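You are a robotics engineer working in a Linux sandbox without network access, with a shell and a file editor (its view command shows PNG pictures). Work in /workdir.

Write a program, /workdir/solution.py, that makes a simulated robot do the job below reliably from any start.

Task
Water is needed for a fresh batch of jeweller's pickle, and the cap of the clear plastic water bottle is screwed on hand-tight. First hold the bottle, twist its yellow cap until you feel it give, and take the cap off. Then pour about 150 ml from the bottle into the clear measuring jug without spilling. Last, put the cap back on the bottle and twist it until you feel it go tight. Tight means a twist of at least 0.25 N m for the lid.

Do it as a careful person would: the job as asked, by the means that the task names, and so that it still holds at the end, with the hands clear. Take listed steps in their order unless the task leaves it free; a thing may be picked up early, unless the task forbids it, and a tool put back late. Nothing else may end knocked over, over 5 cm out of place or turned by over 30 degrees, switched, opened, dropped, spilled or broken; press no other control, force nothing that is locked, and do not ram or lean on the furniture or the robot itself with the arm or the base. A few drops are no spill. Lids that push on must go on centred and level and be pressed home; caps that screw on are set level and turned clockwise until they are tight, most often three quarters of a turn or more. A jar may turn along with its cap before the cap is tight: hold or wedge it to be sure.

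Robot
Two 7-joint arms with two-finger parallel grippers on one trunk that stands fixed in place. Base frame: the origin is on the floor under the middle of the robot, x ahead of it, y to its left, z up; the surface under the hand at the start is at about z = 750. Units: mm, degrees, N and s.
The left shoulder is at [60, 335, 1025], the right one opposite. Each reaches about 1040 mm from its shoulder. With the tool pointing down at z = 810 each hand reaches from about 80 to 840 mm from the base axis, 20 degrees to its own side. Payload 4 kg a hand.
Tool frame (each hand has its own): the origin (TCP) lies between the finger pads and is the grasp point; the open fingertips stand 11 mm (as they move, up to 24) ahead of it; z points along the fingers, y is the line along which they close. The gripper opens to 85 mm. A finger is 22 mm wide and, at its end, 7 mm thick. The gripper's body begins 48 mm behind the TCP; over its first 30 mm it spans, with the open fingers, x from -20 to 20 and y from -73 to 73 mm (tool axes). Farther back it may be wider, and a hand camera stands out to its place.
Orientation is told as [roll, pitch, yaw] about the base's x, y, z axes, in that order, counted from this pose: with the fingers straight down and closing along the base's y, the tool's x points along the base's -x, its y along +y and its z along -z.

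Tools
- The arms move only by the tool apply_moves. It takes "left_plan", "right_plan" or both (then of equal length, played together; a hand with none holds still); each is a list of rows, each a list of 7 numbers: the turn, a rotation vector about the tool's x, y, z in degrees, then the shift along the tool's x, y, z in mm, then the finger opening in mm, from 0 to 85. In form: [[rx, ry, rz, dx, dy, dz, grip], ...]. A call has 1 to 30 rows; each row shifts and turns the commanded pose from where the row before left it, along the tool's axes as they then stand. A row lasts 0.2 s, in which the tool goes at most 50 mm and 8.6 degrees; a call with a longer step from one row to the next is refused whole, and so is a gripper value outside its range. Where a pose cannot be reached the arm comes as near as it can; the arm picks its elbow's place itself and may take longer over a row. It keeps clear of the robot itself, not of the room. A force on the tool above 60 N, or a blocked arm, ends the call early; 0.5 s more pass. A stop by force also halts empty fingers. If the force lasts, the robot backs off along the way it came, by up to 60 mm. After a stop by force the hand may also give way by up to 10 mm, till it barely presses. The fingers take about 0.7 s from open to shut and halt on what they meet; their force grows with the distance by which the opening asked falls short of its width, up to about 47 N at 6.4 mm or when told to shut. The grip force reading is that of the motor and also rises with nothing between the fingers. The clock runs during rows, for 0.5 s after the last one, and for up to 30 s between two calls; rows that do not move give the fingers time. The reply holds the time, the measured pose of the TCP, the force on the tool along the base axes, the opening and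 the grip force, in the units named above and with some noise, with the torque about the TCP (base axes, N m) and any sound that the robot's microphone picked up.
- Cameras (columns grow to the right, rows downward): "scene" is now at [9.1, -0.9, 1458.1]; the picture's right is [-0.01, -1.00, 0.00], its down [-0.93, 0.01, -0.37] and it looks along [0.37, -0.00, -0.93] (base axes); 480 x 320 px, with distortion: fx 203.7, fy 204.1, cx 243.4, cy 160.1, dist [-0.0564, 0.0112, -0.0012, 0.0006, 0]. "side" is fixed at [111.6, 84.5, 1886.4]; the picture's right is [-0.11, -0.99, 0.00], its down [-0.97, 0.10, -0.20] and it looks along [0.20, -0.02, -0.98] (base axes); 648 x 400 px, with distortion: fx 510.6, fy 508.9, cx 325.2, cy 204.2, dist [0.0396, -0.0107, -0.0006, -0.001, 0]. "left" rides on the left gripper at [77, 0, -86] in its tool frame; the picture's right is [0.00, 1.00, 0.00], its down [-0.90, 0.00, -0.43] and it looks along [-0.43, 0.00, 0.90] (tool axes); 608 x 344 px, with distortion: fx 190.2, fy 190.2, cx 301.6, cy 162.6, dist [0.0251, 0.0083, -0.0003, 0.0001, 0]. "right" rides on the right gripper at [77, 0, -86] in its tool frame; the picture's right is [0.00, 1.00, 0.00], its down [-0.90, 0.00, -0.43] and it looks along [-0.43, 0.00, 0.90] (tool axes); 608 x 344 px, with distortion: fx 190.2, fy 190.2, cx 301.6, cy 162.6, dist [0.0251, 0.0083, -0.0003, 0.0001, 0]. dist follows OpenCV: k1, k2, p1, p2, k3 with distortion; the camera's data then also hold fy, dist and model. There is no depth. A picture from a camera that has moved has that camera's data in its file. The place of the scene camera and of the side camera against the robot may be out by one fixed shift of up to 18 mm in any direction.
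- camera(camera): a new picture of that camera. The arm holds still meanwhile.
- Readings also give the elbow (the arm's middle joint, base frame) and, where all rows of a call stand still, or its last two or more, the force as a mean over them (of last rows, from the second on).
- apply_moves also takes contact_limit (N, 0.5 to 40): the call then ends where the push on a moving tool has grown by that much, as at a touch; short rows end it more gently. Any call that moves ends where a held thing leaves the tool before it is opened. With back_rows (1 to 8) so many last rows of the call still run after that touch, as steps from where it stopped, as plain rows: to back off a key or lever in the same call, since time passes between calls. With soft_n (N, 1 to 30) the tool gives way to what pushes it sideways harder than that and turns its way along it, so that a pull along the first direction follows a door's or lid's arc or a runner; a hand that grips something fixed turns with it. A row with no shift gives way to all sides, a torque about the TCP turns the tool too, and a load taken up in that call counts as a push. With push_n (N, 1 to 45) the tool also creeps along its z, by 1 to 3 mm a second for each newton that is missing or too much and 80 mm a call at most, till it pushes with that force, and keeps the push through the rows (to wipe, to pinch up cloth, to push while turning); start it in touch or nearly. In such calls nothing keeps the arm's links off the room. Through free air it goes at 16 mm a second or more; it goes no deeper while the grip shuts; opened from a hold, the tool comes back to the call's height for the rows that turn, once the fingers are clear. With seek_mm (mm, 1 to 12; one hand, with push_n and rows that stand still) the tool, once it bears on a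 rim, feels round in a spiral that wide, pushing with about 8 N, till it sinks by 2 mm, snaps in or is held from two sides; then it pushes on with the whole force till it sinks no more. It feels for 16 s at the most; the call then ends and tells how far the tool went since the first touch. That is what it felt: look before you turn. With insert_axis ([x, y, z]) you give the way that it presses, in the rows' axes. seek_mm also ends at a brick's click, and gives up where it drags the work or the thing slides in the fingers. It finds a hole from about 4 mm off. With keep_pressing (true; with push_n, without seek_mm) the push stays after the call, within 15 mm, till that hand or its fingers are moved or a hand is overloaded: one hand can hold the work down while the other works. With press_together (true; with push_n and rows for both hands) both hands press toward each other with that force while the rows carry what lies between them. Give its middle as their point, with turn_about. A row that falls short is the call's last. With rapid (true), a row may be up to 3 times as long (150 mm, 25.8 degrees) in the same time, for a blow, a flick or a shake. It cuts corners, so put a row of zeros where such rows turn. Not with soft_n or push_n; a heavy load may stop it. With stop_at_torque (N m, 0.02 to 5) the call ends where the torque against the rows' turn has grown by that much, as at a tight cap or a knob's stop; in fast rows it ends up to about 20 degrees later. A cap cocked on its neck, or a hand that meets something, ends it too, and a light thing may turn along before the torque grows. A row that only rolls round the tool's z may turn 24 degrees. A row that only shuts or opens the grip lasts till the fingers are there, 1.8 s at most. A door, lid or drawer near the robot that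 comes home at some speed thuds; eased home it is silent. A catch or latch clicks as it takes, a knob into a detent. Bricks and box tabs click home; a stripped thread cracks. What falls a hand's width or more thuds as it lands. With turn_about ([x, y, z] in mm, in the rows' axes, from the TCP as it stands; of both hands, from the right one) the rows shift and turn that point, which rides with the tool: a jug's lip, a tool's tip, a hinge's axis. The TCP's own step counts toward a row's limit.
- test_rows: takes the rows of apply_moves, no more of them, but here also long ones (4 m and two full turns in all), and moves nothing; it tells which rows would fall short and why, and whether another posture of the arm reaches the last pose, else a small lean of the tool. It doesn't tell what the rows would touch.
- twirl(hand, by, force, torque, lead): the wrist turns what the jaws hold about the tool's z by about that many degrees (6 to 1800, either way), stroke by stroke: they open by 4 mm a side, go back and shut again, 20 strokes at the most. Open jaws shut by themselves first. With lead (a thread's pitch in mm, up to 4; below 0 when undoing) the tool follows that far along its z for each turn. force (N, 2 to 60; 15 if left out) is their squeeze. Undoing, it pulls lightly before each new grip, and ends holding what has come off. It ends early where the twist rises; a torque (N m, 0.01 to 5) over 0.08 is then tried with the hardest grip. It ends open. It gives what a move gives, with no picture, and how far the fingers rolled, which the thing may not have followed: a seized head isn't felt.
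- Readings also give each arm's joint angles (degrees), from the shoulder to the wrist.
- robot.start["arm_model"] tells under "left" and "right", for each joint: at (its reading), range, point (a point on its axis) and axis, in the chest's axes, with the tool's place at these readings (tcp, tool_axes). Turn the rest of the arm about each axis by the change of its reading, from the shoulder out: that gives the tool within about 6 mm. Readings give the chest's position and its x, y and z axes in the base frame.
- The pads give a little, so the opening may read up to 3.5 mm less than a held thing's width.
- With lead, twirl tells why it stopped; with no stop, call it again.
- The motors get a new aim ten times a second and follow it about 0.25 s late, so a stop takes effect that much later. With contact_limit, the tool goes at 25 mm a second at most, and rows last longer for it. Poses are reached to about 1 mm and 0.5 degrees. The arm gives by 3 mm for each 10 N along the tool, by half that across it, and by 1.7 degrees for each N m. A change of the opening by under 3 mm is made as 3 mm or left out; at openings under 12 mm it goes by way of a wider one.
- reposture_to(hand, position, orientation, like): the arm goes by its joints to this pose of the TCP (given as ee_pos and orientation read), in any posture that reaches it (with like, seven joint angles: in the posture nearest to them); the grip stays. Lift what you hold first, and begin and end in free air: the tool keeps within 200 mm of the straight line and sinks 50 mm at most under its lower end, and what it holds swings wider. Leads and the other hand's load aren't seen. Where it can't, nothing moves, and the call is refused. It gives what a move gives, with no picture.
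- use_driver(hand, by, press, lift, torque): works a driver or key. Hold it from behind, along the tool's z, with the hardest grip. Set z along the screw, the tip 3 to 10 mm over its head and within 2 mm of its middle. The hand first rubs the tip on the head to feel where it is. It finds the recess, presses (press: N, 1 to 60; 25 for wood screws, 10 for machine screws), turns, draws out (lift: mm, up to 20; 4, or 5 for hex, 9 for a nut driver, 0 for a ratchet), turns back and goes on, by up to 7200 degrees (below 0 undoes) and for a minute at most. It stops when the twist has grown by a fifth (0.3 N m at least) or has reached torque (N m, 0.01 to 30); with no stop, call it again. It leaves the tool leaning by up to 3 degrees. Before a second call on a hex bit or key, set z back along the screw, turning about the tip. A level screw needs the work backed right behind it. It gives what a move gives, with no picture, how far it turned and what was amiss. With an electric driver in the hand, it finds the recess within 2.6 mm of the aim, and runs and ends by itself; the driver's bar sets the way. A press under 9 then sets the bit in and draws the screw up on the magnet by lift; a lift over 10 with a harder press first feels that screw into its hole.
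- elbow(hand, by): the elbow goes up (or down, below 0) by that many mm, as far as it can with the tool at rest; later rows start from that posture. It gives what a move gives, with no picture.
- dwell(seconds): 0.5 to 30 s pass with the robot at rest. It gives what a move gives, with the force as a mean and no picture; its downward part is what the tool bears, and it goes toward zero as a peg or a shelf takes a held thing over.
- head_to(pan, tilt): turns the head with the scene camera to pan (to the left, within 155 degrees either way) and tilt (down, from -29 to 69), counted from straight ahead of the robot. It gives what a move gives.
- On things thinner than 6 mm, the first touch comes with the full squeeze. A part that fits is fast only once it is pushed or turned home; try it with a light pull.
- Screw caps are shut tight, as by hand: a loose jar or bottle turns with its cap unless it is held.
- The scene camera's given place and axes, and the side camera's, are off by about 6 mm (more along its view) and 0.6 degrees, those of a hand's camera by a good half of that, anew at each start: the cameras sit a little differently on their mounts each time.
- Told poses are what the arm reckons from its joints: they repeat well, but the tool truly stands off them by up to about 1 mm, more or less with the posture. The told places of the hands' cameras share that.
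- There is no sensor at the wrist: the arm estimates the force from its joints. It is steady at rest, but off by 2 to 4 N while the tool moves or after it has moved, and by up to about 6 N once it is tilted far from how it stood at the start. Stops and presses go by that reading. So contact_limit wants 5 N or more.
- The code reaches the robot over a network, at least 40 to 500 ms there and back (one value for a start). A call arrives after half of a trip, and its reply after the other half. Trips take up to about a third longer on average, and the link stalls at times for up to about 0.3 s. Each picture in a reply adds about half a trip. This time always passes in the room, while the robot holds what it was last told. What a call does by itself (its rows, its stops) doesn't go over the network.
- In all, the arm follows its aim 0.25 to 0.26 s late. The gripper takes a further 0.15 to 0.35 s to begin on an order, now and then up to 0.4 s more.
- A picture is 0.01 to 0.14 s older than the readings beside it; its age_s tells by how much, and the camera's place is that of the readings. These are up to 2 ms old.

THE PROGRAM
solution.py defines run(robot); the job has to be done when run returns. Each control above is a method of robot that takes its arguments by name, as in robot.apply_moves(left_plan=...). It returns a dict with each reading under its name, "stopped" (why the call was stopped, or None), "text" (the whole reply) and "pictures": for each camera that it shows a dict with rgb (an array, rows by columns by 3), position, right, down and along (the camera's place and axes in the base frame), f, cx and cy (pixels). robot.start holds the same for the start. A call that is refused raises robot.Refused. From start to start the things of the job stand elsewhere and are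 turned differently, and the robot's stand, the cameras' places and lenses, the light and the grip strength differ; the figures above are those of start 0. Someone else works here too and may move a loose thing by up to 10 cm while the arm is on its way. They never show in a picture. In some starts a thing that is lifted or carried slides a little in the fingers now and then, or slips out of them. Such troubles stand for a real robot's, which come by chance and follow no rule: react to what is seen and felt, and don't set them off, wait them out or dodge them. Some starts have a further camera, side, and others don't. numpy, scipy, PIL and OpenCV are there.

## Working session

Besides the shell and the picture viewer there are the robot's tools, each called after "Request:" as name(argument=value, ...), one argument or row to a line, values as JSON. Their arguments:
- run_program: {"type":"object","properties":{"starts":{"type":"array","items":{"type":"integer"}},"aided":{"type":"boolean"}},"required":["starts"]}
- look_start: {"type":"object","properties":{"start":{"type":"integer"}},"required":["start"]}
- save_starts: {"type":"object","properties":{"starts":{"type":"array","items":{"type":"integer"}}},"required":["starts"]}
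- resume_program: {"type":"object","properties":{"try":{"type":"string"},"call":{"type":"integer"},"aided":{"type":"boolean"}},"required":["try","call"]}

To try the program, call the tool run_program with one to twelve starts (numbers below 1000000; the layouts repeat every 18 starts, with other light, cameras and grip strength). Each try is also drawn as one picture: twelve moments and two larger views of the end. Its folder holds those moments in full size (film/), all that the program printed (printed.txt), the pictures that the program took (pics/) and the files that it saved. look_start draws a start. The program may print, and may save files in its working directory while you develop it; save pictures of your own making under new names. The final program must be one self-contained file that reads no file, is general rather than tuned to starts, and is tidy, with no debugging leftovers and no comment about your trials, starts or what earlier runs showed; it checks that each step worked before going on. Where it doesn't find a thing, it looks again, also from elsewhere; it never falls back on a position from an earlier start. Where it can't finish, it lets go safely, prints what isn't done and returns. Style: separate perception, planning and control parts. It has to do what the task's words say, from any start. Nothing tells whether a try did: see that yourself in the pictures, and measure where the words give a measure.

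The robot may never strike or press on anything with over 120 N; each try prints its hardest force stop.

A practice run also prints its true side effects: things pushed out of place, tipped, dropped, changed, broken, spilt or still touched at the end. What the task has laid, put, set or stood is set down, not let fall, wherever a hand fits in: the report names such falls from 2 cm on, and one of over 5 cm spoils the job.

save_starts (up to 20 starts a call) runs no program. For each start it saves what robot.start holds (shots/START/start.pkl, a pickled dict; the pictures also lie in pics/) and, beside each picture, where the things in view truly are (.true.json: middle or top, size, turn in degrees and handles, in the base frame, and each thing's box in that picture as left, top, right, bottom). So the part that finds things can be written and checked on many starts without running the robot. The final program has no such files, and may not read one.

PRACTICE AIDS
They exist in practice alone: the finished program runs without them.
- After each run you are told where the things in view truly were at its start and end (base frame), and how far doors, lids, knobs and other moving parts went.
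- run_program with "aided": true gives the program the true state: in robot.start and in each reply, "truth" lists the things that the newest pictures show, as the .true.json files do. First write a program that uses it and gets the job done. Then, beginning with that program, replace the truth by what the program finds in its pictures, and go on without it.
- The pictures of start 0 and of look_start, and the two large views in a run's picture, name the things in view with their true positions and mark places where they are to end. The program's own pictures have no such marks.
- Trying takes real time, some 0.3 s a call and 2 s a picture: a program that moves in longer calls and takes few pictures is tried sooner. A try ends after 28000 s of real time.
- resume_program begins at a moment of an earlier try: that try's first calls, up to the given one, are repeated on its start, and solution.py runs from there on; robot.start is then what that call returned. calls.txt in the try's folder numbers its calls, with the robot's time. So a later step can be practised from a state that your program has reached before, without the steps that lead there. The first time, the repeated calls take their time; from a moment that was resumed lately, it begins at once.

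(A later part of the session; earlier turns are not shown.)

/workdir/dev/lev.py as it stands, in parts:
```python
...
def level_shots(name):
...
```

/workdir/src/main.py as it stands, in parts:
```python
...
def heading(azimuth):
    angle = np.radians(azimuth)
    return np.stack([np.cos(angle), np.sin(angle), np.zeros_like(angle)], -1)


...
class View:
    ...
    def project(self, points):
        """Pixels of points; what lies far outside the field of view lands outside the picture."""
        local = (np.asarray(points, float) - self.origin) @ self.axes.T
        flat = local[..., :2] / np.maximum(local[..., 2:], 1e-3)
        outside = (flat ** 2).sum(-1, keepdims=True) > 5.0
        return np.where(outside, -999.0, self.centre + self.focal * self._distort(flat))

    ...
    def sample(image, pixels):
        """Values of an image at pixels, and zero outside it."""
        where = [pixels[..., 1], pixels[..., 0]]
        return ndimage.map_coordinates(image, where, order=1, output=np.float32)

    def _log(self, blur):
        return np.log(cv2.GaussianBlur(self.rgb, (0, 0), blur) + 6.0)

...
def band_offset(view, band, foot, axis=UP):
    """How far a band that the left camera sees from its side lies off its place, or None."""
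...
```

```bash
cd /workdir && sed -n 520,990p src/main.py
```

```text
def volume_kept(tilt):
    """What the open bottle can hold at a tilt from upright."""
    sine, cosine = np.sin(np.radians(tilt)), np.cos(np.radians(tilt))
    floor = SLICE_HEIGHTS * cosine - SLICE_RADII * sine
    surface = floor[SLICE_HEIGHTS > 150.0].max()
    wet = np.arccos(np.clip(1.0 - (surface - floor) / (SLICE_RADII * sine), -1.0, 1.0))
    return (SLICE_RADII ** 2 * (wet - np.sin(wet) * np.cos(wet))).sum() * SLICE / 1000.0


def tilt_keeping(volume):
    volume = np.clip(volume, volume_kept(104.0), volume_kept(20.0))
    return optimize.brentq(lambda tilt: volume_kept(tilt) - volume, 19.0, 105.0)


class Pouring:
    """Poses of the left hand that tip the bottle with its lip over the jug."""

    LIP_SETBACK = 18.0
    FLOOR = TABLE + JUG_RIM[1] + 12.0

    def __init__(self, foot_in_tool, jug, azimuth, sideways):
        self.jug = jug
        self.upright = body_grip((0.0, 0.0), azimuth).rotation
        self.forward = heading(azimuth + sideways)
        foot = self.upright @ foot_in_tool
        self.lip = foot + MOUTH_HEIGHT * UP + MOUTH_RADIUS * self.forward
        wall = [foot + height * UP + BOTTLE_RADIUS * self.forward for height in (0.0, 130.0)]
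        fingers = [self.upright @ (0.0, side, -50.0) for side in (-68.0, 68.0)]
        self.extremes = np.array(wall + fingers)

    def pose(self, tilt):
        tip = turn(np.cross(UP, self.forward), tilt)
        position = point(self.jug, 0.0) - self.LIP_SETBACK * self.forward - tip @ self.lip
        height = self.FLOOR - (self.extremes @ tip.T)[:, 2].min()
        return Pose(point(position, height), tip @ self.upright)

    def path(self, start, end, step):
        count = int(np.ceil(abs(end - start) / step))
        return [self.pose(tilt) for tilt in np.linspace(start, end, count + 1)[1:]]

    def strain(self):
        """By how many degrees the arm's joints leave their easy ranges while it pours."""
        angles = np.array([joint_angles("left", self.pose(tilt), True) for tilt in range(0, 101, 10)])
        bend, twist, nod, roll = abs(angles[:, 3:]).T
        excess = (bend - 130.0, 50.0 - bend, twist - 115.0, 28.0 - nod, nod - 105.0, roll - 110.0)
        return sum(max(values.max(), 0.0) for values in excess)


def plan_pouring(foot_in_tool, jug):
    options = [(Pouring(foot_in_tool, jug, azimuth, sideways),
                0.1 * abs(azimuth + 100.0) + 0.1 * abs(sideways + 60.0))
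               for azimuth in np.arange(-135.0, -74.0, 7.5) for sideways in (-60.0, -67.5, -75.0)]
    return min(options, key=lambda option: option[0].strain() + option[1])[0]


def carry_path(start, end):
    """A level way for the left hand between two upright poses, bowed away from its shoulder."""
    swing = turn_between(start.rotation, end.rotation)
    path = []
    for share in np.linspace(0.0, 1.0, 13)[1:-1]:
        pose = Pose(start.position + share * (end.position - start.position),
                    start.rotation @ turn(swing, share))
        while wrist_reach("left", pose) < 285.0:
            pose = pose.shifted((4.0, 0.0, 3.0))
        path.append(pose)
    return path + [end]


# ======================================================================================
# Control
# ======================================================================================

class Link:
    """The robot with its newest readings."""

    def __init__(self, robot):
        self.robot = robot
        self.readings = dict(robot.start)
        self.aims = {}  # the commanded poses, where they are known to differ from the measured ones

    def call(self, control, **arguments):
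        try:
            reply = getattr(self.robot, control)(**arguments)
        except self.robot.Refused as refusal:
            raise Trouble(f"the robot refused {control}: {refusal}") from refusal
        self.readings.update(reply)
        if reply.get("stopped") or "push_n" in arguments:
            self.aims.clear()
        return reply

    def look(self, camera):
        return View(self.call("camera", camera=camera)["pictures"][camera])


class Arm:
    """One arm, commanded by poses in the base frame."""

    def __init__(self, link, side):
        self.link, self.side = link, side
        self.opening = OPEN

    def reading(self, name):
        return np.array(self.link.readings[f"{self.side}_{name}"], float)

    @property
    def pose(self):
        rotation = Rotation.from_euler("xyz", self.reading("orientation"), degrees=True)
        return Pose(self.reading("ee_pos"), rotation.as_matrix() @ FINGERS_DOWN)

    @property
    def aim(self):
        return self.link.aims.get(self.side) or self.pose

    def look(self):
        return self.link.look(self.side)

    def play(self, steps, **limits):
        """Play rows of turns and shifts; True if a limit or an obstacle stopped them."""
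        aim = self.aim
        for step in np.array(steps, float):
            aim = Pose(aim.to_base(step[3:]), aim.rotation @ turn(step[:3], 1.0))
        self.link.aims[self.side] = aim
        rows = [[*map(float, step), self.opening] for step in steps]
        for first in range(0, len(rows), 30):
            plan = {f"{self.side}_plan": rows[first:first + 30]}
            if self.link.call("apply_moves", **plan, **limits)["stopped"]:
                return True
        return False

    def follow(self, path, speed=35.0, spin=6.0, **limits):
        """Pass through poses at up to speed mm and spin degrees a row; True if stopped."""
        steps, last = [], self.aim
        for pose in path:
            shift, swing = pose.position - last.position, turn_between(last.rotation, pose.rotation)
            count = int(max(np.linalg.norm(shift) / speed, np.linalg.norm(swing) / spin)) + 1
            for index in range(count):
                rotation = last.rotation @ turn(swing, index / count)
                steps.append([*(swing / count), *(shift @ rotation / count)])
            last = pose
        return self.play(steps, **limits)

    def go(self, *path, **pace):
        """Move through free air and check the arrival."""
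        if not self.follow(path, **pace) and not self.is_at(path[-1]):
            self.link.aims.pop(self.side)
            self.follow(path[-1:], **pace)
        if not self.is_at(path[-1]):
            raise Trouble(f"the {self.side} hand did not get to {path[-1].position.round()}")

    def is_at(self, pose):
        return (distance(self.pose.position, pose.position) < 4.0
                and np.linalg.norm(turn_between(self.pose.rotation, pose.rotation)) < 2.5)

    def _reposture(self, pose, like):
        angles = Rotation.from_matrix(pose.rotation @ FINGERS_DOWN).as_euler("xyz", degrees=True)
        self.link.call("reposture_to", hand=self.side, position=pose.position.tolist(),
                       orientation=angles.tolist(), like=like.tolist())
        self.link.aims[self.side] = pose

    def swing_to(self, pose, flipped=False):
        """Go by the joints to a pose in free air, in stages if the robot finds no way at once."""
        start, goal = self.reading("joint angles"), joint_angles(self.side, pose, flipped)
        try:
            self._reposture(pose, goal)
        except Trouble:
            floor = min(self.pose.position[2], pose.position[2])
            for share in (0.3, 0.7):
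                like = start + share * (goal - start)
                stage = tool_pose(self.side, like)
                self._reposture(stage.at_height(max(stage.position[2], floor)), like)
            self._reposture(pose, goal)
        if not self.is_at(pose):
            self.link.aims.pop(self.side)
            self.go(pose)

    def hover(self, place, height, wrist=0.0):
        self.swing_to(overhead_pose(self.side, place, height, wrist))

    def rise_to(self, height, **pace):
        if self.pose.position[2] < height:
            self.go(self.aim.at_height(height), **pace)

    def jaws(self, opening):
        self.opening = float(opening)
        self.play([np.zeros(6)])
        return float(self.reading("width"))

    def rest(self, rows=3):
        self.play(np.zeros((rows, 6)))

    def screw(self, angle, rate, **limits):
        """Turn what the fingers hold along the cap's thread; clockwise is positive."""
        count = int(np.ceil(abs(angle) / rate))
        step = [0.0, 0.0, angle / count, 0.0, 0.0, angle / count * CAP_LEAD / 360.0]
        return self.play([step] * count, **limits)


class Job:
    """The steps of the job, with what is known about the things."""

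    LOOK_HEIGHT = TABLE + 300.0
    TRAVEL_HEIGHT = TABLE + 380.0
    STROKE = 130.0

    def __init__(self, robot):
        self.link = Link(robot)
        self.left, self.right = Arm(self.link, "left"), Arm(self.link, "right")
        self.views = [View(picture) for picture in robot.start["pictures"].values()]
        self.jug = self.bottle = self.home = None

    # ---- Finding things --------------------------------------------------------------

    def survey(self):
        self.link.call("head_to", pan=0.0, tilt=62.0)
        self.views.append(self.link.look("scene"))
        self.jug, support = find_jug(self.views, (390.0, -100.0), (240.0, 480.0))
        note("jug first", self.jug, support)
        self.sight_jug()
        self.right.swing_to(standby_pose(self.jug))

    def sight_jug(self):
        self.right.hover(self.jug, self.LOOK_HEIGHT + 30.0)
        view = self.right.look()
        self.views.append(view)
        self.jug, support = find_jug([view], self.jug, (130.0, 130.0))
        note("jug above", self.jug, support)

    def sight_cap(self, arm, guess, band=CAP):
        """Measure the cap's place from two rolls of the hand, which cancels the camera's error."""
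        for _ in range(4):
            places, rolls = [], []
            for wrist in (self.STROKE / 2, -self.STROKE / 2):
                arm.hover(guess, self.LOOK_HEIGHT, wrist)
                view = arm.look()
                self.views.append(view)
                place = cap_near(view, guess, band=band)
                note("cap seen", arm.side, place)
                if place is None:
                    return None
                if distance(place, guess) > 25.0:
                    guess = place
                    break
                places.append(place)
                rolls.append(arm.pose.rotation[:2, :2])
            else:
                error = np.linalg.solve(rolls[0] - rolls[1], places[0] - places[1])
                note("cap", arm.side, places[0] - rolls[0] @ error, error)
                if np.linalg.norm(error) < 14.0:
                    return places[0] - rolls[0] @ error
        return None

    def find_bottle(self):
        for guess in cap_candidates(self.views)[:3]:
            note("cap guess", guess)
            place = self.sight_cap(self.left, guess)
            if place is not None:
                return place
        raise Trouble("the bottle was not found")

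    # ---- Holding the bottle ----------------------------------------------------------

    def shift_bottle(self, place):
        """Carry the shut bottle by its cap, just clear of the table."""
        arm = self.left
        grip = Pose(point(self.bottle, CAP_GRIP_HEIGHT), arm.aim.rotation)
        arm.opening = 60.0
        arm.go(grip.shifted(30.0 * UP))
        seen = cap_near(arm.look(), self.bottle)
        note("shift check", seen)
        if seen is None or distance(seen, self.bottle) > 12.0:
            return False
        if arm.follow([grip], speed=5.0, contact_limit=10.0) or abs(arm.jaws(0.0) - CAP_WIDTH) > 4.0:
            arm.jaws(OPEN)
            return False
        there = Pose(point(place, CAP_GRIP_HEIGHT), grip.rotation)
        arm.go(grip.shifted(9.0 * UP), speed=3.0)
        arm.look()
        arm.go(there.shifted(9.0 * UP), speed=15.0)
        arm.look()
        arm.follow([there.shifted(-1.0 * UP)], speed=2.0, contact_limit=8.0)
        arm.jaws(60.0)
        arm.rise_to(self.LOOK_HEIGHT)
        self.bottle = place
        return True

    def grip_bottle(self, azimuth):
        arm = self.left
        grip = body_grip(self.bottle, azimuth)
        arm.opening = OPEN
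        arm.rise_to(self.TRAVEL_HEIGHT)
        arm.swing_to(approach_pose(grip, APPROACH[0][0], 0.0).at_height(self.TRAVEL_HEIGHT), True)
        for back, up in APPROACH:
            arm.go(approach_pose(grip, back, up), speed=20.0)
            view = arm.look()
            offset = band_offset(view, CAP, point(self.bottle, TABLE))
            if up > 50.0:
                seen = cap_near(view, self.bottle)
                offset = None if seen is None else point(seen - self.bottle, 0.0)
            note("approach", offset, None if offset is None else offset @ grip.rotation)
            if offset is None or abs(offset @ grip.rotation[:, 1]) > 12.0 or np.linalg.norm(offset) > 28.0:
                self.withdraw_left(grip)
                return False
        if arm.follow([grip], speed=5.0, contact_limit=10.0) or abs(arm.jaws(0.0) - BOTTLE_WIDTH) > 6.0:
            self.withdraw_left(grip)
            return False
        self.grip = grip
        note("held", band_offset(arm.look(), CAP, point(self.bottle, TABLE)))
        return True

    def withdraw_left(self, grip):
        arm = self.left
        arm.jaws(OPEN)
        poses = [approach_pose(grip, back, up) for back, up in APPROACH[::-1]]
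        path = [pose for pose in poses if pose.position[2] > arm.pose.position[2] - 2.0]
        arm.go(*path, poses[-1].at_height(self.TRAVEL_HEIGHT), speed=20.0)

    def hold_bottle(self):
        for _ in range(5):
            self.bottle = self.home = self.find_bottle()
            place, azimuth = plan_work_place(TableMap(self.views, self.bottle), self.bottle, self.jug)
            note("work place", place, azimuth)
            if (distance(place, self.bottle) < 1.0 or self.shift_bottle(place)) and self.grip_bottle(azimuth):
                return
            self.left.rise_to(self.TRAVEL_HEIGHT)
            self.left.hover(self.bottle, self.TRAVEL_HEIGHT)
            self.views = [self.left.look(), self.link.look("scene"), self.right.look()]
        raise Trouble("the bottle could not be gripped")

    # ---- The cap ---------------------------------------------------------------------

    def twist(self):
        """The clockwise torque that the right hand puts on the cap, with its offset."""
        return (self.right.reading("moment")[2] - self.left.reading("moment")[2]) / 2

    def regrip_cap(self, back):
        arm = self.right
        arm.jaws(44.0)
        count = int(np.ceil(abs(back) / 16.0))
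        arm.play([[0.0, 0.0, back / count, 0.0, 0.0, 0.0]] * count)
        return abs(arm.jaws(0.0) - CAP_WIDTH) < 4.0

    def uncap(self):
        arm = self.right
        self.bottle = self.sight_cap(arm, self.bottle)
        if self.bottle is None:
            raise Trouble("the right hand did not find the cap")
        self.foot_in_tool = self.grip.to_tool(point(self.bottle, TABLE))
        grip = Pose(point(self.bottle, CAP_GRIP_HEIGHT), arm.aim.rotation)
        arm.opening = 46.0
        arm.go(grip.shifted(25.0 * UP))
        arm.follow([grip], speed=5.0, contact_limit=10.0)
        if abs(arm.jaws(0.0) - CAP_WIDTH) > 4.0:
            raise Trouble("the cap was not gripped")
        arm.screw(-30.0, 2.0)
        arm.screw(30.0 - self.STROKE, 8.0)
        for stroke in range(5):
            self.regrip_cap(self.STROKE)
            arm.screw(-self.STROKE, 8.0)
            self.seat = arm.aim
            if stroke >= 1:
                if not arm.follow([self.seat.shifted(14.0 * UP)], speed=2.0, contact_limit=10.0):
                    break
                arm.follow([self.seat], speed=2.0)
        else:
            raise Trouble("the cap did not come off")
        arm.go(self.seat.shifted(40.0 * UP), speed=10.0)
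        arm.look()
        self.left.look()
        arm.rise_to(self.LOOK_HEIGHT)
        arm.swing_to(standby_pose(self.jug))

    def recap(self):
        arm = self.right
        arm.swing_to(self.seat.at_height(self.LOOK_HEIGHT))
        arm.go(self.seat.shifted(40.0 * UP))
        arm.look()
        self.left.look()
        arm.go(self.seat.shifted(10.0 * UP), speed=10.0)
        arm.follow([self.seat.shifted(-8.0 * UP)], speed=1.0, contact_limit=6.0)
        arm.play(np.zeros((4, 6)), push_n=5.0)
        self.left.look()
        for stroke in range(6):
            start, idle = arm.aim, self.twist()
            stopped = arm.screw(self.STROKE, 4.0, stop_at_torque=0.4)
            while True:
                done = turn_between(start.rotation, arm.aim.rotation)[2]
                torque = self.twist() - idle
                note("twist", stroke * self.STROKE + done, torque)
                if torque > TIGHT_TORQUE:
                    arm.jaws(50.0)
                    note("released", self.twist() - idle)
                    arm.rise_to(self.LOOK_HEIGHT)
                    self.left.look()
                    return
                if done > self.STROKE + 25.0 or (done > self.STROKE - 1.0 and torque < 0.2):
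                    break
                arm.screw(3.0, 3.0)
            self.regrip_cap(-done)
        raise Trouble("the cap did not go tight")

    # ---- Pouring ---------------------------------------------------------------------

    def read_volume(self):
        self.left.rest(5)
        view = self.left.look()
        foot = self.left.pose.to_base(self.foot_in_tool)
        offset = band_offset(view, RING, foot)
        level, contrast = water_level(view, foot + (0.0 if offset is None else offset))
        note("level", level, contrast, volume_below(level), offset if offset is None else offset @ view.axes.T, "raw", water_level(view, foot)[0])
        return volume_below(level)

    def pour(self):
        arm = self.left
        self.read_volume()
        views = [self.right.look(), self.link.look("scene")]
        self.jug, support = find_jug(views, self.jug, (130.0, 130.0))
        note("jug standby", self.jug, support, [find_jug([view], self.jug, (130.0, 130.0)) for view in views])
        pouring = plan_pouring(self.foot_in_tool, self.jug)
        upright = pouring.pose(0.0)
        above = self.grip.at_height(upright.position[2] + 15.0)
        arm.go(self.grip.shifted(10.0 * UP), speed=4.0)
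        arm.look()
        arm.go(above, speed=20.0)
        arm.go(*carry_path(above, upright), speed=20.0, spin=4.0)
        full = left = self.read_volume()
        correction = 2.1
        for aim in (DOSE - 45.0, DOSE, DOSE):
            onset, tilt = tilt_keeping(left) + correction, tilt_keeping(full - aim) + correction
            arm.go(*pouring.path(0.0, onset - 15.0, 4.0))
            views = [self.right.look(), arm.look(), self.link.look("scene")]
            note("jug late", [find_jug([view], self.jug, (130.0, 130.0)) for view in views])
            arm.go(*pouring.path(onset - 15.0, onset - 4.0, 1.5), *pouring.path(onset - 4.0, tilt, 0.4))
            self.link.call("dwell", seconds=4.0)
            reached = np.degrees(np.arccos(arm.pose.rotation[2] @ pouring.upright[2]))
            arm.look()
            arm.go(*pouring.path(tilt, tilt - 12.0, 2.0), *pouring.path(tilt - 12.0, 0.0, 4.0))
            left = self.read_volume()
            correction = np.clip(tilt - tilt_keeping(left), -5.0, 5.0)
            note("poured", full - left, "onset", onset, "tilt", tilt, reached, "corr", correction)
            if full - left > DOSE - DOSE_TOLERANCE:
                break
        arm.go(*carry_path(upright, above), speed=20.0, spin=4.0)
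        arm.go(self.grip.shifted(20.0 * UP), speed=20.0)
        arm.follow([self.grip], speed=2.0, contact_limit=8.0)
        self.read_volume()

    def finish(self):
        self.right.swing_to(standby_pose(self.jug))
        self.withdraw_left(self.grip)
        if distance(self.bottle, self.home) > 30.0:
            self.left.hover(self.bottle, self.TRAVEL_HEIGHT)
            self.bottle = self.sight_cap(self.left, self.bottle)
            self.shift_bottle(self.home)
            self.left.rise_to(self.TRAVEL_HEIGHT)


def run(robot):
    job = Job(robot)
    try:
        job.survey()
        job.hold_bottle()
        job.uncap()
        job.pour()
        job.recap()
        job.finish()
    except Trouble as trouble:
        print("Not done:", trouble)
```

```bash
cd /workdir/dev && cat ed.py runlib.py slip.py lev.py t3.py t1.py common.py
```

```text
s=open('/workdir/src/main.py').read()
def rep(a,b):
    global s
    assert s.count(a)>=1,a
    s=s.replace(a,b)
def between(a,b,new):
    global s
    i=s.index(a); j=s.index(b,i); s=s[:i]+new+s[j:]
def save(): open('/workdir/src/main.py','w').write(s)
import sys,glob,json,os,numpy as np,cv2
sys.path.insert(0,'/workdir/src')
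from common import pic
import main as M
def rundir(name): return name if os.path.isdir(name) else glob.glob('/workdir/runs/*'+name)[-1]
def shots(name):
    """my call number -> (file, record)"""
    d=rundir(name); rec=[r for r in json.load(open(d+'/rec.json')) if r['name']=='camera']
    fs=sorted((f for f in glob.glob(d+'/pics/*.png') if not os.path.basename(f).startswith('000')),key=lambda f:int(os.path.basename(f).split('_')[0]))
    return {r['n']:(f,r) for r,f in zip(rec,fs)}
def view(f): return M.View(pic(f))
def tr(r,name):
    for o in r['truth']:
        if o['name'].endswith(name):
            c=np.array(o['centre'],float)
            if name=='jug': c-=16*M.heading(o['yaw'])
            return c,o
    return None,None
def pose(r,h):
    return M.Pose(np.array(r['r'][h+'_ee_pos']),M.Rotation.from_euler('xyz',r['r'][h+'_orientation'],degrees=True).as_matrix()@M.FINGERS_DOWN)
def tile(ims,cols,out='/workdir/dev/m0.png'):
    H=max(i.shape[0] for i in ims); W=max(i.shape[1] for i in ims)
    ims=[np.pad(i,((0,H-i.shape[0]),(0,W-i.shape[1]),(0,0))) for i in ims]
    while len(ims)%cols: ims.append(np.zeros_like(ims[0]))
    cv2.imwrite(out,np.vstack([np.hstack(ims[i:i+cols]) for i in range(0,len(ims),cols)])[...,::-1])
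def show(rgb,sc=1,label='',box=None):
    im=np.asarray(rgb,np.float32); m=max(np.percentile(im,99),60)
    if box: im=im[box[1]:box[3],box[0]:box[2]]
    im=cv2.resize(im,None,fx=sc,fy=sc,interpolation=cv2.INTER_CUBIC if sc>1 else cv2.INTER_AREA)
    im=np.ascontiguousarray(np.clip((np.maximum(im,0)/m)**0.8*240,0,255).astype(np.uint8)); cv2.putText(im,label,(4,14),0,0.45,(255,255,0),1); return im
if __name__=='__main__':
    # runlib.py cols scale run:n,n,n ...
    cols,sc=int(sys.argv[1]),float(sys.argv[2]); ims=[]
    for a in sys.argv[3:]:
        name,ns=a.split(':'); S=shots(name)
        for n in ns.split(','): ims.append(show(pic(S[int(n)][0])['rgb'],sc,name+':'+n))
    tile(ims,cols)
from runlib import *
def report(name):
    d=rundir(name); rec=json.load(open(d+'/rec.json')); last={}; out=[]
    for r in rec:
        if not r['truth']: continue
        for thing,h,lo,hi in(('bottle','left',45,70),('bottle','left',25,36),('lid','right',25,36)):
            c,o=tr(r,thing); key=(thing,h,lo)
            if c is None: continue
            w=r['r'][h+'_width']
            if not (lo<w<hi and r['r'][h+'_grip_force']>15):
                if key in last and w<lo: out.append('%d %s LOST at %s t%g'%(r['n'],thing,c,o['tilt']))
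                last.pop(key,None); continue
            p=pose(r,h).to_tool(c)
            if key in last and M.distance(p,last[key])>2.6: out.append('%d %s slid %s w%g t%g'%(r['n'],thing,np.round(p-last[key],1),w,o['tilt'])); last[key]=p
            last.setdefault(key,p)
        for thing in('jug','bottle'):
            c,o=tr(r,thing)
            if c is None: continue
            if thing=='bottle' and r['r']['left_grip_force']>15: last.pop(thing,None); continue
            if thing in last and M.distance(c,last[thing])>4: out.append('%d %s MOVED %s'%(r['n'],thing,np.round(c-last[thing])))
            last[thing]=c
    print(os.path.basename(d),'; '.join(out))
if __name__=='__main__':
    for a in sys.argv[1:]:
        for d in sorted(glob.glob('/workdir/runs/'+a+'*')): report(d)
from runlib import *
import re
def level_shots(name):
    d=rundir(name); L=open(d+'/log.txt').read().split('\n'); S=shots(d); out=[]; b=None; az=None
    for i,l in enumerate(L):
        if '# cap right' in l and b is None: b=np.array(re.findall(r'-?[\d.]+',l)[:2],float)
        if '# work place' in l: w=np.array(re.findall(r'-?[\d.]+',l),float)
        if '# level' in l:
            n=int(L[i-1].split()[0]); f,r=S[n]; foot=pose(r,'left').to_base(M.body_grip(w[:2],w[2]).to_tool(M.point(b,750)))
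            out.append((n,view(f),foot,r))
    return out
if __name__=='__main__':
    ims=[]
    for name,ks in(('010_start4',(0,2,3,4)),('010_start6',(0,1,2,3)),('010_start13',(1,2,3)),('010_start14',(1,2,3)),('010_start15',(1,3))):
        LS=level_shots(name)
        for k in ks:
            n,v,foot,r=LS[k]; foot=foot+M.band_offset(v,M.RING,foot); lv,c=M.water_level(v,foot)
            box=(225,0,385,280); a=show(v.rgb,1.3,'%s:%d %.1f'%(name[4:],n,lv),box)
            t=np.clip((v.water_tint-np.median(v.water_tint[150:250,270:340]))*900+128,0,255)[box[1]:box[3],box[0]:box[2]]
            b=cv2.resize(np.dstack([t]*3).astype(np.uint8),None,fx=1.3,fy=1.3)
            uv=(v.project(foot+lv*M.UP+np.interp(lv,M.INSIDE_HEIGHTS,M.INSIDE_RADII)*M.CIRCLE)-box[:2]+.5)*1.3-.5
            for p in uv: cv2.circle(b,tuple(np.rint(p).astype(int)),1,(255,0,0),-1)
            ims.append(np.hstack([a,b]))
    tile(ims,4)
from lev import *
from scipy import optimize
def score(v,foot,lv,r,side,tint,arc):
    c=foot+lv*M.UP+side*v.axes[0]; pts=v.project(c+r*arc); out=v.project(c+(r+1)*arc)-pts; out/=np.linalg.norm(out,axis=1,keepdims=True)
    g=lambda ms:np.mean([v.sample(tint,pts+m*out) for m in ms],0)
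    return np.clip(g((-1,-2))-g((1,2)),-.08,.08).mean()
ims=[]
for name in('009_start0','009_start1','009_start2','009_start5','009_start7','010_start4','010_start6','010_start13','010_start14','010_start15'):
    o=''
    for k,(n,v,foot,r) in enumerate(level_shots(name)):
        foot=foot+M.band_offset(v,M.RING,foot); l0,c=M.water_level(v,foot); L=v._log(0.8); tint=L[...,1]-L[...,0]
        aw=foot-v.origin; arc=M.heading(np.degrees(np.arctan2(aw[1],aw[0]))+np.arange(-125,126,5.))
        best=max((score(v,foot,lv,rr,sd,tint,arc),lv,rr,sd) for lv in np.arange(l0-14,l0+9,1.) for rr in np.arange(26,33.1,.5) for sd in(-1,0,1))
        x=optimize.minimize(lambda x:-score(v,foot,*x,tint,arc),best[1:],method='Nelder-Mead').x
        o+=' | %.0f->%.1f r%.1f'%(l0,*x[:2])
        if (name,k) in(('010_start4',3),('010_start4',4),('010_start14',3),('009_start2',3),('009_start7',3),('010_start15',3)):
            box=(235,150,375,280); a=show(v.rgb,3,name[4:],box); t=np.clip((tint-np.median(tint[150:250,270:340]))*1200+128,0,255)[box[1]:box[3],box[0]:box[2]]
            b=cv2.resize(np.dstack([t]*3).astype(np.uint8),None,fx=3,fy=3)
            for p in (v.project(foot+x[0]*M.UP+x[2]*v.axes[0]+x[1]*M.CIRCLE)-box[:2]+.5)*3-.5: cv2.circle(b,tuple(np.rint(p).astype(int)),1,(255,0,0),-1)
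            ims.append(np.hstack([a,b]))
    print(name[4:],o)
tile(ims,2)
import sys,time; sys.path.insert(0,'/workdir/src')
from common import load,truth
import numpy as np, main as M, explib as X
for h,p,R in(('left',[300,100,856.],X.side_R(-100,15)),('right',[300,100,976.],X.R0@X.Rz(30))):
    print(np.round(X.ik(h,np.array(p),R,0)),np.round(M.joint_angles(h,M.Pose(np.array(p),R))))
print(np.round(M.joint_angles('right',M.overhead_pose('right',(300,100),1050,65))),np.round(M.joint_angles('left',M.overhead_pose('left',(300,100),1050,-65))))
print([(t,round(M.volume_kept(t))) for t in(60,70,76,80,82,84,86,88,90,92,95)],M.volume_below(116))
for s in range(36):
    d=load(s); t=truth(s); V=[M.View(p) for k,p in d['pictures'].items() if k!='side']; b=np.array(t['water bottle']['centre'][:2]); j=t['measuring jug']; y=np.radians(j['yaw']); J=np.array(j['centre'][:2])-16*np.array([np.cos(y),np.sin(y)])
    t0=time.time(); c=M.cap_candidates(V); t1=time.time(); jj,sc=M.find_jug(V,(390,-100),(240,480)); t2=time.time()
    try: w=M.plan_work_place(M.TableMap(V,b),b,J)
    except M.Trouble as e: w=None
    t3=time.time(); P=M.plan_pouring(M.body_grip((0,0),0).to_tool([0,0,750]),J)
    print(s,b,[int(M.distance(x,b)) for x in c],'jug %.0f %.2f'%(M.distance(jj,J),sc),w,'pour %.0f'%np.degrees(np.arctan2(P.forward[1],P.forward[0])),'%.0f'%P.strain(),'T %.1f %.1f %.1f'%(t1-t0,t2-t1,t3-t2))
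import pickle, json, numpy as np, cv2
def load(s):
    return pickle.load(open(f'/workdir/shots/{s}/start.pkl','rb'))
def truth(s):
    d=load(s); seen={}
    for c in d['pictures']:
        t=json.load(open(f'/workdir/shots/{s}/pics/000_{c}.true.json'))
        for o in t['things']: seen[o['name']]=o
    return seen
def proj(p,X):
    d=np.asarray(X,float)-np.asarray(p['position']); z=d@np.asarray(p['along']); z=np.where(z>1,z,np.nan)
    x=d@np.asarray(p['right'])/z; y=d@np.asarray(p['down'])/z
    k=p['dist']; r2=x*x+y*y; g=1+k[0]*r2+k[1]*r2*r2
    xd=x*g+2*k[2]*x*y+k[3]*(r2+2*x*x); yd=y*g+k[2]*(r2+2*y*y)+2*k[3]*x*y
    return np.stack([p['cx']+p['f']*xd, p['cy']+p['fy']*yd],-1)
def pic(path):
    p=json.load(open(path[:-4]+'.json')); p['rgb']=cv2.imread(path)[...,::-1].copy()
    for k in('position','right','down','along'): p[k]=np.array(p[k])
    return p
```

```bash
cd /workdir && cat shots/0/pics/000_scene.true.json | head -c 1500; echo; grep -E '# (level|poured)' runs/008_start3/log.txt runs/010_start*/log.txt runs/009_start[01257]/log.txt | cut -c1-150; ls runs/010_start4
```

```text
{"time_s": 0.0, "things": [{"name": "water bottle", "centre": [392.0, 246.0, 856.0], "size": [64.0, 64.0, 213.0], "yaw": 14.0, "tilt": 0, "foot_top_z": [750.0, 963.0], "box": [154, 97, 187, 140]}, {"name": "measuring jug", "centre": [388.0, -236.0, 822.0], "size": [173.0, 120.0, 145.0], "yaw": -81.0, "tilt": 0, "foot_top_z": [750.0, 895.0], "handles": [[401.0, -316.0, 830.0]], "box": [288, 95, 340, 144]}, {"name": "lid", "centre": [392.0, 246.0, 960.0], "size": [32.0, 32.0, 13.0], "yaw": 14.0, "tilt": 0, "foot_top_z": [953.0, 966.0], "box": [153, 92, 165, 104]}, {"name": "butane can", "centre": [677.0, 350.0, 833.0], "size": [52.0, 52.0, 166.0], "yaw": 90.0, "tilt": 0, "foot_top_z":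 [750.0, 916.0], "box": [143, 43, 169, 81]}]}
runs/008_start3/log.txt:      # level 122.0 0.0587 365.7 [-7.7 -31.7 -8.9]
runs/008_start3/log.txt:      # level 122.0 0.0651 365.7 [-17.3 -25.7 -8.6]
runs/008_start3/log.txt:      # level 105.0 0.0649 313.7 [-17.5 -26.9 -8.6]
runs/008_start3/log.txt:      # poured 51.9 onset 78.5 tilt 83.7 83.6 corr 2.43
runs/008_start3/log.txt:      # level 74.5 0.0391 220.4 [-17.8 -25.2 -8.2]
runs/008_start3/log.txt:      # poured 145.2 onset 83.7 tilt 88.1 88.1 corr 2.64
runs/008_start3/log.txt:      # level 74.0 0.0322 218.9 [-7.6 -31.9 -9.0]
runs/010_start13/log.txt:      # level 133.0 0.0865 397.3 [-6.6 -1.9 8.0] raw 140.5
runs/010_start13/log.txt:      # level 135.5 0.0907 403.9 [-6.9 -1.5 7.2] raw 137.5
runs/010_start13/log.txt:      # level 100.5 0.087 300.0 [-6.1 -2.6 8.4] raw 113.0
runs/010_start13/log.txt:      # poured 103.9 onset 77.8 tilt 84.0 83.9 corr 2.15
runs/010_start13/log.txt:      # level 82.5 0.0947 244.9 [-6.0 -3.2 9.0] raw 94.0
runs/010_start13/log.txt:      # poured 159.0 onset 84.0 tilt 86.1 86.2 corr 1.75
runs/010_start13/log.txt:      # level 83.0 0.0958 246.4 [-6.4 -2.5 8.1] raw 99.5
runs/010_start14/log.txt:      # level 101.0 0.0908 301.5 [-2.5 3.3 3.9] raw 99.0
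runs/010_start14/log.txt:      # level 101.5 0.0742 303.0 [-2.1 3.6 3.5] raw 111.0
runs/010_start14/log.txt:      # level 69.0 0.0699 203.6 [-0.9 3.0 4.3] raw 65.5
runs/010_start14/log.txt:      # poured 99.4 onset 83.8 tilt 88.5 88.5 corr 2.35
runs/010_start14/log.txt:      # level 49.5 0.0828 144.0 [-0.8 3.2 4.1] raw 46.0
runs/010_start14/log.txt:      # poured 159.0 onset 88.5 tilt 90.8 91.0 corr 1.93
runs/010_start14/log.txt:      # level 48.0 0.0902 139.4 [-0.8 2.1 4.6] raw 46.0
runs/010_start15/log.txt:      # level 104.5 0.0823 312.2 [-6.1 0.5 -2.1] raw 113.0
runs/010_start15/log.txt:      # level 104.5 0.093 312.2 [-7.7 0.2 -1.6] raw 109.0
runs/010_start15/log.txt:      # level 73.5 0.0967 217.4 [-8.8 0.2 -2.1] raw 15.0
runs/010_start15/log.txt:      # poured 94.8 onset 83.4 tilt 88.1 87.9 corr 2.55
runs/010_start15/log.txt:      # level 51.5 0.0901 150.1 [-7.1 0.2 -1.8] raw 61.0
runs/010_start15/log.txt:      # poured 162.1 onset 88.1 tilt 90.6 90.4 corr 2
runs/010_start15/log.txt:      # level 50.0 0.0893 145.5 [-6.8 -0.0 -2.0] raw 58.0
runs/010_start4/log.txt:      # level 118.0 0.0845 353.5 [3.0 7.9 5.5] raw 107.5
runs/010_start4/log.txt:      # level 117.0 0.0803 350.4 [2.0 6.8 6.6] raw 108.5
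runs/010_start4/log.txt:      # level 83.5 0.0932 248.0 [3.3 7.5 6.3] raw 74.0
runs/010_start4/log.txt:      # poured 102.4 onset 81.5 tilt 86.4 86.4 corr 2.21
runs/010_start4/log.txt:      # level 78.5 0.0719 232.7 [2.6 7.1 6.6] raw 72.0
runs/010_start4/log.txt:      # poured 117.7 onset 86.4 tilt 88.5 88.6 corr 3.64
runs/010_start4/log.txt:      # level 59.0 0.0874 173.0 [3.5 9.5 4.0] raw 45.5
runs/010_start4/log.txt:      # poured 177.4 onset 88.5 tilt 90.0 90.0 corr 2.42
runs/010_start4/log.txt:      # level 71.5 0.0626 211.3 [4.1 18.1 0.8] raw 38.5
runs/010_start6/log.txt:      # level 141.0 0.0924 417.3 [-4.9 1.4 -3.2] raw 138.0
runs/010_start6/log.txt:      # level 144.5 0.0889 425.0 [-6.2 1.8 -3.6] raw 137.0
runs/010_start6/log.txt:      # level 109.5 0.0838 327.5 [-4.4 1.0 -3.3] raw 113.5
runs/010_start6/log.txt:      # poured 97.5 onset 75.5 tilt 83.0 83.1 corr 2.46
runs/010_start6/log.txt:      # level 92.5 0.0927 275.5 [-3.7 1.4 -3.2] raw 90.5
runs/010_start6/log.txt:      # poured 149.5 onset 83.0 tilt 85.5 85.4 corr 2.49
runs/010_start6/log.txt:      # level 91.5 0.0907 272.4 [-4.0 1.2 -2.9] raw 92.5
runs/009_start0/log.txt:      # level 136.0 0.0785 405.1 [-0.8 2.7 0.2] raw 132.0
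runs/009_start0/log.txt:      # level 137.0 0.0941 407.7 [-1.1 1.9 1.1] raw 133.5
runs/009_start0/log.txt:      # level 106.5 0.0782 318.3 [-0.4 1.0 2.1] raw 106.5
runs/009_start0/log.txt:      # poured 89.4 onset 76.8 tilt 83.2 83.0 corr 2.24
runs/009_start0/log.txt:      # level 85.0 0.085 252.6 [0.5 1.1 2.0] raw 84.0
runs/009_start0/log.txt:      # poured 155.1 onset 83.2 tilt 86.0 85.8 corr 2.01
runs/009_start0/log.txt:      # level 84.0 0.0917 249.5 [-1.0 1.2 1.8] raw 83.5
runs/009_start1/log.txt:      # level 131.0 0.0823 391.8 [2.6 -5.3 6.4] raw 137.5
runs/009_start1/log.txt:      # level 132.5 0.0894 395.9 [2.7 -4.9 6.8] raw 139.5
runs/009_start1/log.txt:      # level 100.5 0.0897 300.0 [3.1 -5.2 7.0] raw 110.0
runs/009_start1/log.txt:      # poured 96.0 onset 77.9 tilt 83.8 84.0 corr 1.92
runs/009_start1/log.txt:      # level 87.0 0.0922 258.7 [2.3 -2.9 5.1] raw 92.0
runs/009_start1/log.txt:      # poured 137.3 onset 83.8 tilt 86.2 86.1 corr 2.48
runs/009_start1/log.txt:      # level 82.5 0.09 244.9 [2.6 -2.5 4.6] raw 87.5
runs/009_start1/log.txt:      # poured 151.0 onset 86.2 tilt 86.8 86.7 corr 2.44
runs/009_start1/log.txt:      # level 83.0 0.0905 246.4 [1.8 -2.2 4.2] raw 86.5
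runs/009_start2/log.txt:      # level 125.5 0.0913 376.1 [0.7 1.2 -2.2] raw 123.5
runs/009_start2/log.txt:      # level 124.0 0.0822 371.6 [0.2 0.8 -1.8] raw 123.0
runs/009_start2/log.txt:      # level 94.0 0.0964 280.1 [-0.1 0.8 -1.6] raw 93.0
runs/009_start2/log.txt:      # poured 91.6 onset 79.7 tilt 84.9 84.8 corr 2.11
runs/009_start2/log.txt:      # level 74.0 0.0966 218.9 [0.5 -0.3 -0.5] raw 75.0
runs/009_start2/log.txt:      # poured 152.7 onset 84.9 tilt 87.5 87.4 corr 1.99
runs/009_start2/log.txt:      # level 73.5 0.0925 217.4 [0.9 -0.3 -0.5] raw 74.5
runs/009_start5/log.txt:      # level 136.5 0.0943 406.4 [0.9 -1.1 4.2] raw 137.5
runs/009_start5/log.txt:      # level 136.5 0.0883 406.4 [0.4 -1.8 5.2] raw 139.0
runs/009_start5/log.txt:      # level 105.5 0.0898 315.2 [1.2 -1.5 4.6] raw 108.5
runs/009_start5/log.txt:      # poured 91.2 onset 77.0 tilt 83.3 83.0 corr 2.15
runs/009_start5/log.txt:      # level 83.5 0.0986 248.0 [0.3 -1.1 5.5] raw 86.5
runs/009_start5/log.txt:      # poured 158.4 onset 83.3 tilt 86.0 85.7 corr 1.78
runs/009_start5/log.txt:      # level 84.5 0.0983 251.0 [1.5 -1.7 4.9] raw 88.5
runs/009_start7/log.txt:      # level 129.5 0.0943 387.6 [3.9 -3.1 -1.7] raw 133.5
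runs/009_start7/log.txt:      # level 128.0 0.0807 383.3 [3.0 -3.8 -0.8] raw 135.5
runs/009_start7/log.txt:      # level 99.5 0.0888 296.9 [3.7 -3.7 -0.9] raw 106.0
runs/009_start7/log.txt:      # poured 86.4 onset 78.9 tilt 84.4 84.2 corr 2.35
runs/009_start7/log.txt:      # level 78.5 0.0943 232.7 [4.4 -4.2 -0.6] raw 87.0
runs/009_start7/log.txt:      # poured 150.6 onset 84.4 tilt 87.2 87.2 corr 2.32
runs/009_start7/log.txt:      # level 78.5 0.0922 232.7 [4.3 -4.1 -0.9] raw 85.5
calls.txt
film
film.png
log.txt
pics
printed.txt
rec.json
solution.py
```

```bash
cd /workdir/dev && cat > t4.py <<'E'
from lev import *
import pickle,os
names={'010_start4':178,'010_start6':131,'010_start13':136,'010_start14':148,'010_start15':152,'009_start0':0,'009_start1':0,'009_start2':0,'009_start5':0,'009_start7':0}
def level(v,foot,H,R,arcw=125):
    L=v._log(0.8); tint=L[...,1]-L[...,0]
    aw=foot-v.origin; arc=M.heading(np.degrees(np.arctan2(aw[1],aw[0]))+np.arange(-arcw,arcw+1,5.))
    lv=np.arange(15,175,.5); r=np.interp(lv,H,R)[:,None,None]; c=foot+lv[:,None,None]*M.UP
    p=v.project(c+r*arc); o=v.project(c+(r+1)*arc)-p; o/=np.linalg.norm(o,axis=-1,keepdims=True)+1e-9
    g=lambda ms:np.mean([v.sample(tint,p+m*o) for m in ms],0)
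    s=np.clip(g((-1,-2))-g((1,2)),-.08,.08).mean(-1); s=M.ndimage.gaussian_filter1d(s,2); b=np.argmax(s)
    far=abs(lv-lv[b])>10
    return lv[b],s[b],s[far].max()
D={n:[(k,v,f+M.band_offset(v,M.RING,f),r) for k,v,f,r in level_shots(n)] for n in names}
for r0 in(29.5,30,30.5,31):
    H=(0,128,134,139,150,160,170,180,188,212); R=(r0,r0,r0-.8,r0-2,24,20,16,12.5,11.5,11.5)
    zz=np.arange(0,212,.25); cum=np.cumsum(np.pi*np.interp(zz,H,R)**2)*.25/1000
    print('r',r0)
    for n,sp in names.items():
        L=[level(v,f,H,R) for k,v,f,r in D[n]]; V=[np.interp(l[0],zz,cum) for l in L]
        print(' ',n[4:],' '.join('%.1f(%.0f/%.0f)'%(l[0],l[1]*1e3,l[2]*1e3) for l in L),'| %.0f %.0f'%(V[1]-V[-2],V[0]-V[-1]),sp or '')
E
python3 t4.py
```

```text
r 29.5
  start4 119.5(49/11) 118.5(61/14) 86.0(72/15) 69.5(68/24) 63.0(59/16) 76.5(38/15) | 152 118 178
  start6 139.5(60/20) 141.0(50/14) 112.0(63/11) 94.0(69/11) 94.0(69/13) | 126 122 131
  start13 133.0(53/17) 134.0(56/12) 103.0(56/14) 85.0(67/8) 86.0(72/16) | 134 128 136
  start14 103.0(66/18) 103.5(51/20) 72.0(46/8) 53.0(40/14) 52.0(50/11) | 138 139 148
  start15 107.0(47/9) 107.0(63/11) 74.5(72/10) 53.5(59/34) 54.5(62/10) | 146 144 152
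  start0 135.5(42/11) 135.5(58/16) 109.5(41/10) 88.5(36/19) 88.0(53/13) | 128 129 
  start1 130.0(54/13) 130.5(59/12) 103.5(55/14) 90.0(65/5) 85.5(60/8) 85.5(65/9) | 123 122 
  start2 127.0(56/14) 127.0(57/15) 97.0(64/22) 75.0(66/15) 75.0(61/11) | 142 142 
  start5 135.0(61/18) 135.0(52/14) 107.5(62/13) 87.5(73/15) 88.0(72/12) | 129 128 
  start7 128.5(50/15) 128.0(55/8) 101.0(63/31) 80.5(68/16) 80.0(68/11) | 130 133 
r 30
  start4 119.0(46/11) 118.0(56/21) 85.0(71/11) 68.5(65/20) 62.0(56/17) 75.5(37/15) | 158 123 178
  start6 139.0(64/20) 140.0(48/14) 111.5(58/11) 93.0(67/10) 93.0(69/13) | 131 128 131
  start13 132.5(54/17) 133.0(57/13) 102.5(56/11) 84.5(66/9) 85.0(72/16) | 137 134 136
  start14 102.0(66/17) 103.0(52/22) 71.0(44/9) 52.0(40/13) 51.0(50/11) | 144 144 148
  start15 106.5(49/11) 106.5(66/10) 73.5(73/10) 52.5(58/31) 53.5(60/9) | 153 150 152
  start0 135.0(45/12) 135.0(59/17) 109.0(43/11) 88.0(37/21) 87.0(56/14) | 132 135 
  start1 129.5(55/14) 130.0(61/15) 103.0(56/12) 89.0(60/8) 84.5(56/10) 85.0(59/11) | 129 126 
  start2 126.5(58/14) 126.5(57/15) 96.0(65/20) 74.0(68/14) 74.0(64/11) | 148 148 
  start5 134.5(65/18) 134.0(52/12) 106.5(62/14) 87.0(74/11) 87.5(74/12) | 132 132 
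  start7 128.0(51/15) 127.5(57/9) 100.5(62/28) 79.5(67/16) 79.0(66/11) | 136 139 
r 30.5
  start4 118.5(45/13) 117.0(52/23) 84.0(68/12) 67.5(62/17) 60.5(53/22) 74.0(35/15) | 165 130 178
  start6 138.5(63/21) 139.0(48/14) 110.5(51/13) 92.0(64/11) 92.0(66/13) | 136 134 131
  start13 132.0(53/17) 132.5(58/15) 101.5(55/11) 83.5(62/10) 84.0(68/16) | 143 140 136
  start14 101.5(64/17) 102.0(54/23) 70.0(44/11) 51.0(40/12) 50.0(50/11) | 149 151 148
  start15 106.0(49/12) 105.5(65/10) 72.5(71/8) 51.5(56/28) 52.5(58/11) | 158 156 152
  start0 134.5(45/14) 134.0(55/18) 108.5(43/10) 87.0(40/21) 86.0(56/15) | 137 141 
  start1 129.0(54/12) 129.5(60/18) 102.0(56/15) 88.0(55/11) 84.0(52/13) 84.0(54/13) | 133 131 
  start2 126.0(56/13) 125.5(54/15) 95.0(65/17) 73.5(68/13) 73.0(65/11) | 152 155 
  start5 134.0(63/18) 133.5(51/8) 106.0(59/11) 86.0(74/7) 86.5(72/12) | 138 138 
  start7 127.0(48/13) 127.0(54/8) 99.5(58/25) 78.5(63/16) 78.5(63/11) | 142 142 
r 31
  start4 118.0(46/14) 116.5(45/22) 83.0(60/13) 66.5(58/14) 59.5(50/21) 73.5(32/15) | 172 134 178
  start6 138.0(56/22) 138.5(46/14) 110.0(45/13) 91.5(59/11) 91.0(62/14) | 140 140 131
  start13 131.5(49/17) 132.0(55/16) 101.0(54/12) 82.5(57/11) 83.5(62/16) | 149 145 136
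  start14 100.5(62/17) 101.5(54/22) 69.0(43/11) 50.0(40/12) 48.5(49/11) | 155 157 148
  start15 105.0(47/12) 105.0(62/10) 71.5(68/7) 50.0(55/25) 51.5(56/11) | 166 162 152
  start0 133.5(45/15) 133.5(50/17) 107.5(44/12) 86.5(44/21) 85.5(56/16) | 141 145 
  start1 128.5(49/11) 129.0(55/20) 101.5(58/16) 87.5(51/14) 83.0(50/14) 83.0(51/13) | 139 137 
  start2 125.0(51/13) 125.0(51/15) 94.5(64/17) 72.0(67/14) 72.0(63/11) | 160 160 
  start5 133.5(57/18) 133.0(49/4) 105.5(56/10) 85.0(71/6) 85.5(67/12) | 145 145 
  start7 126.5(44/13) 126.5(49/8) 99.0(56/23) 77.5(58/16) 77.5(59/11) | 148 148 
```

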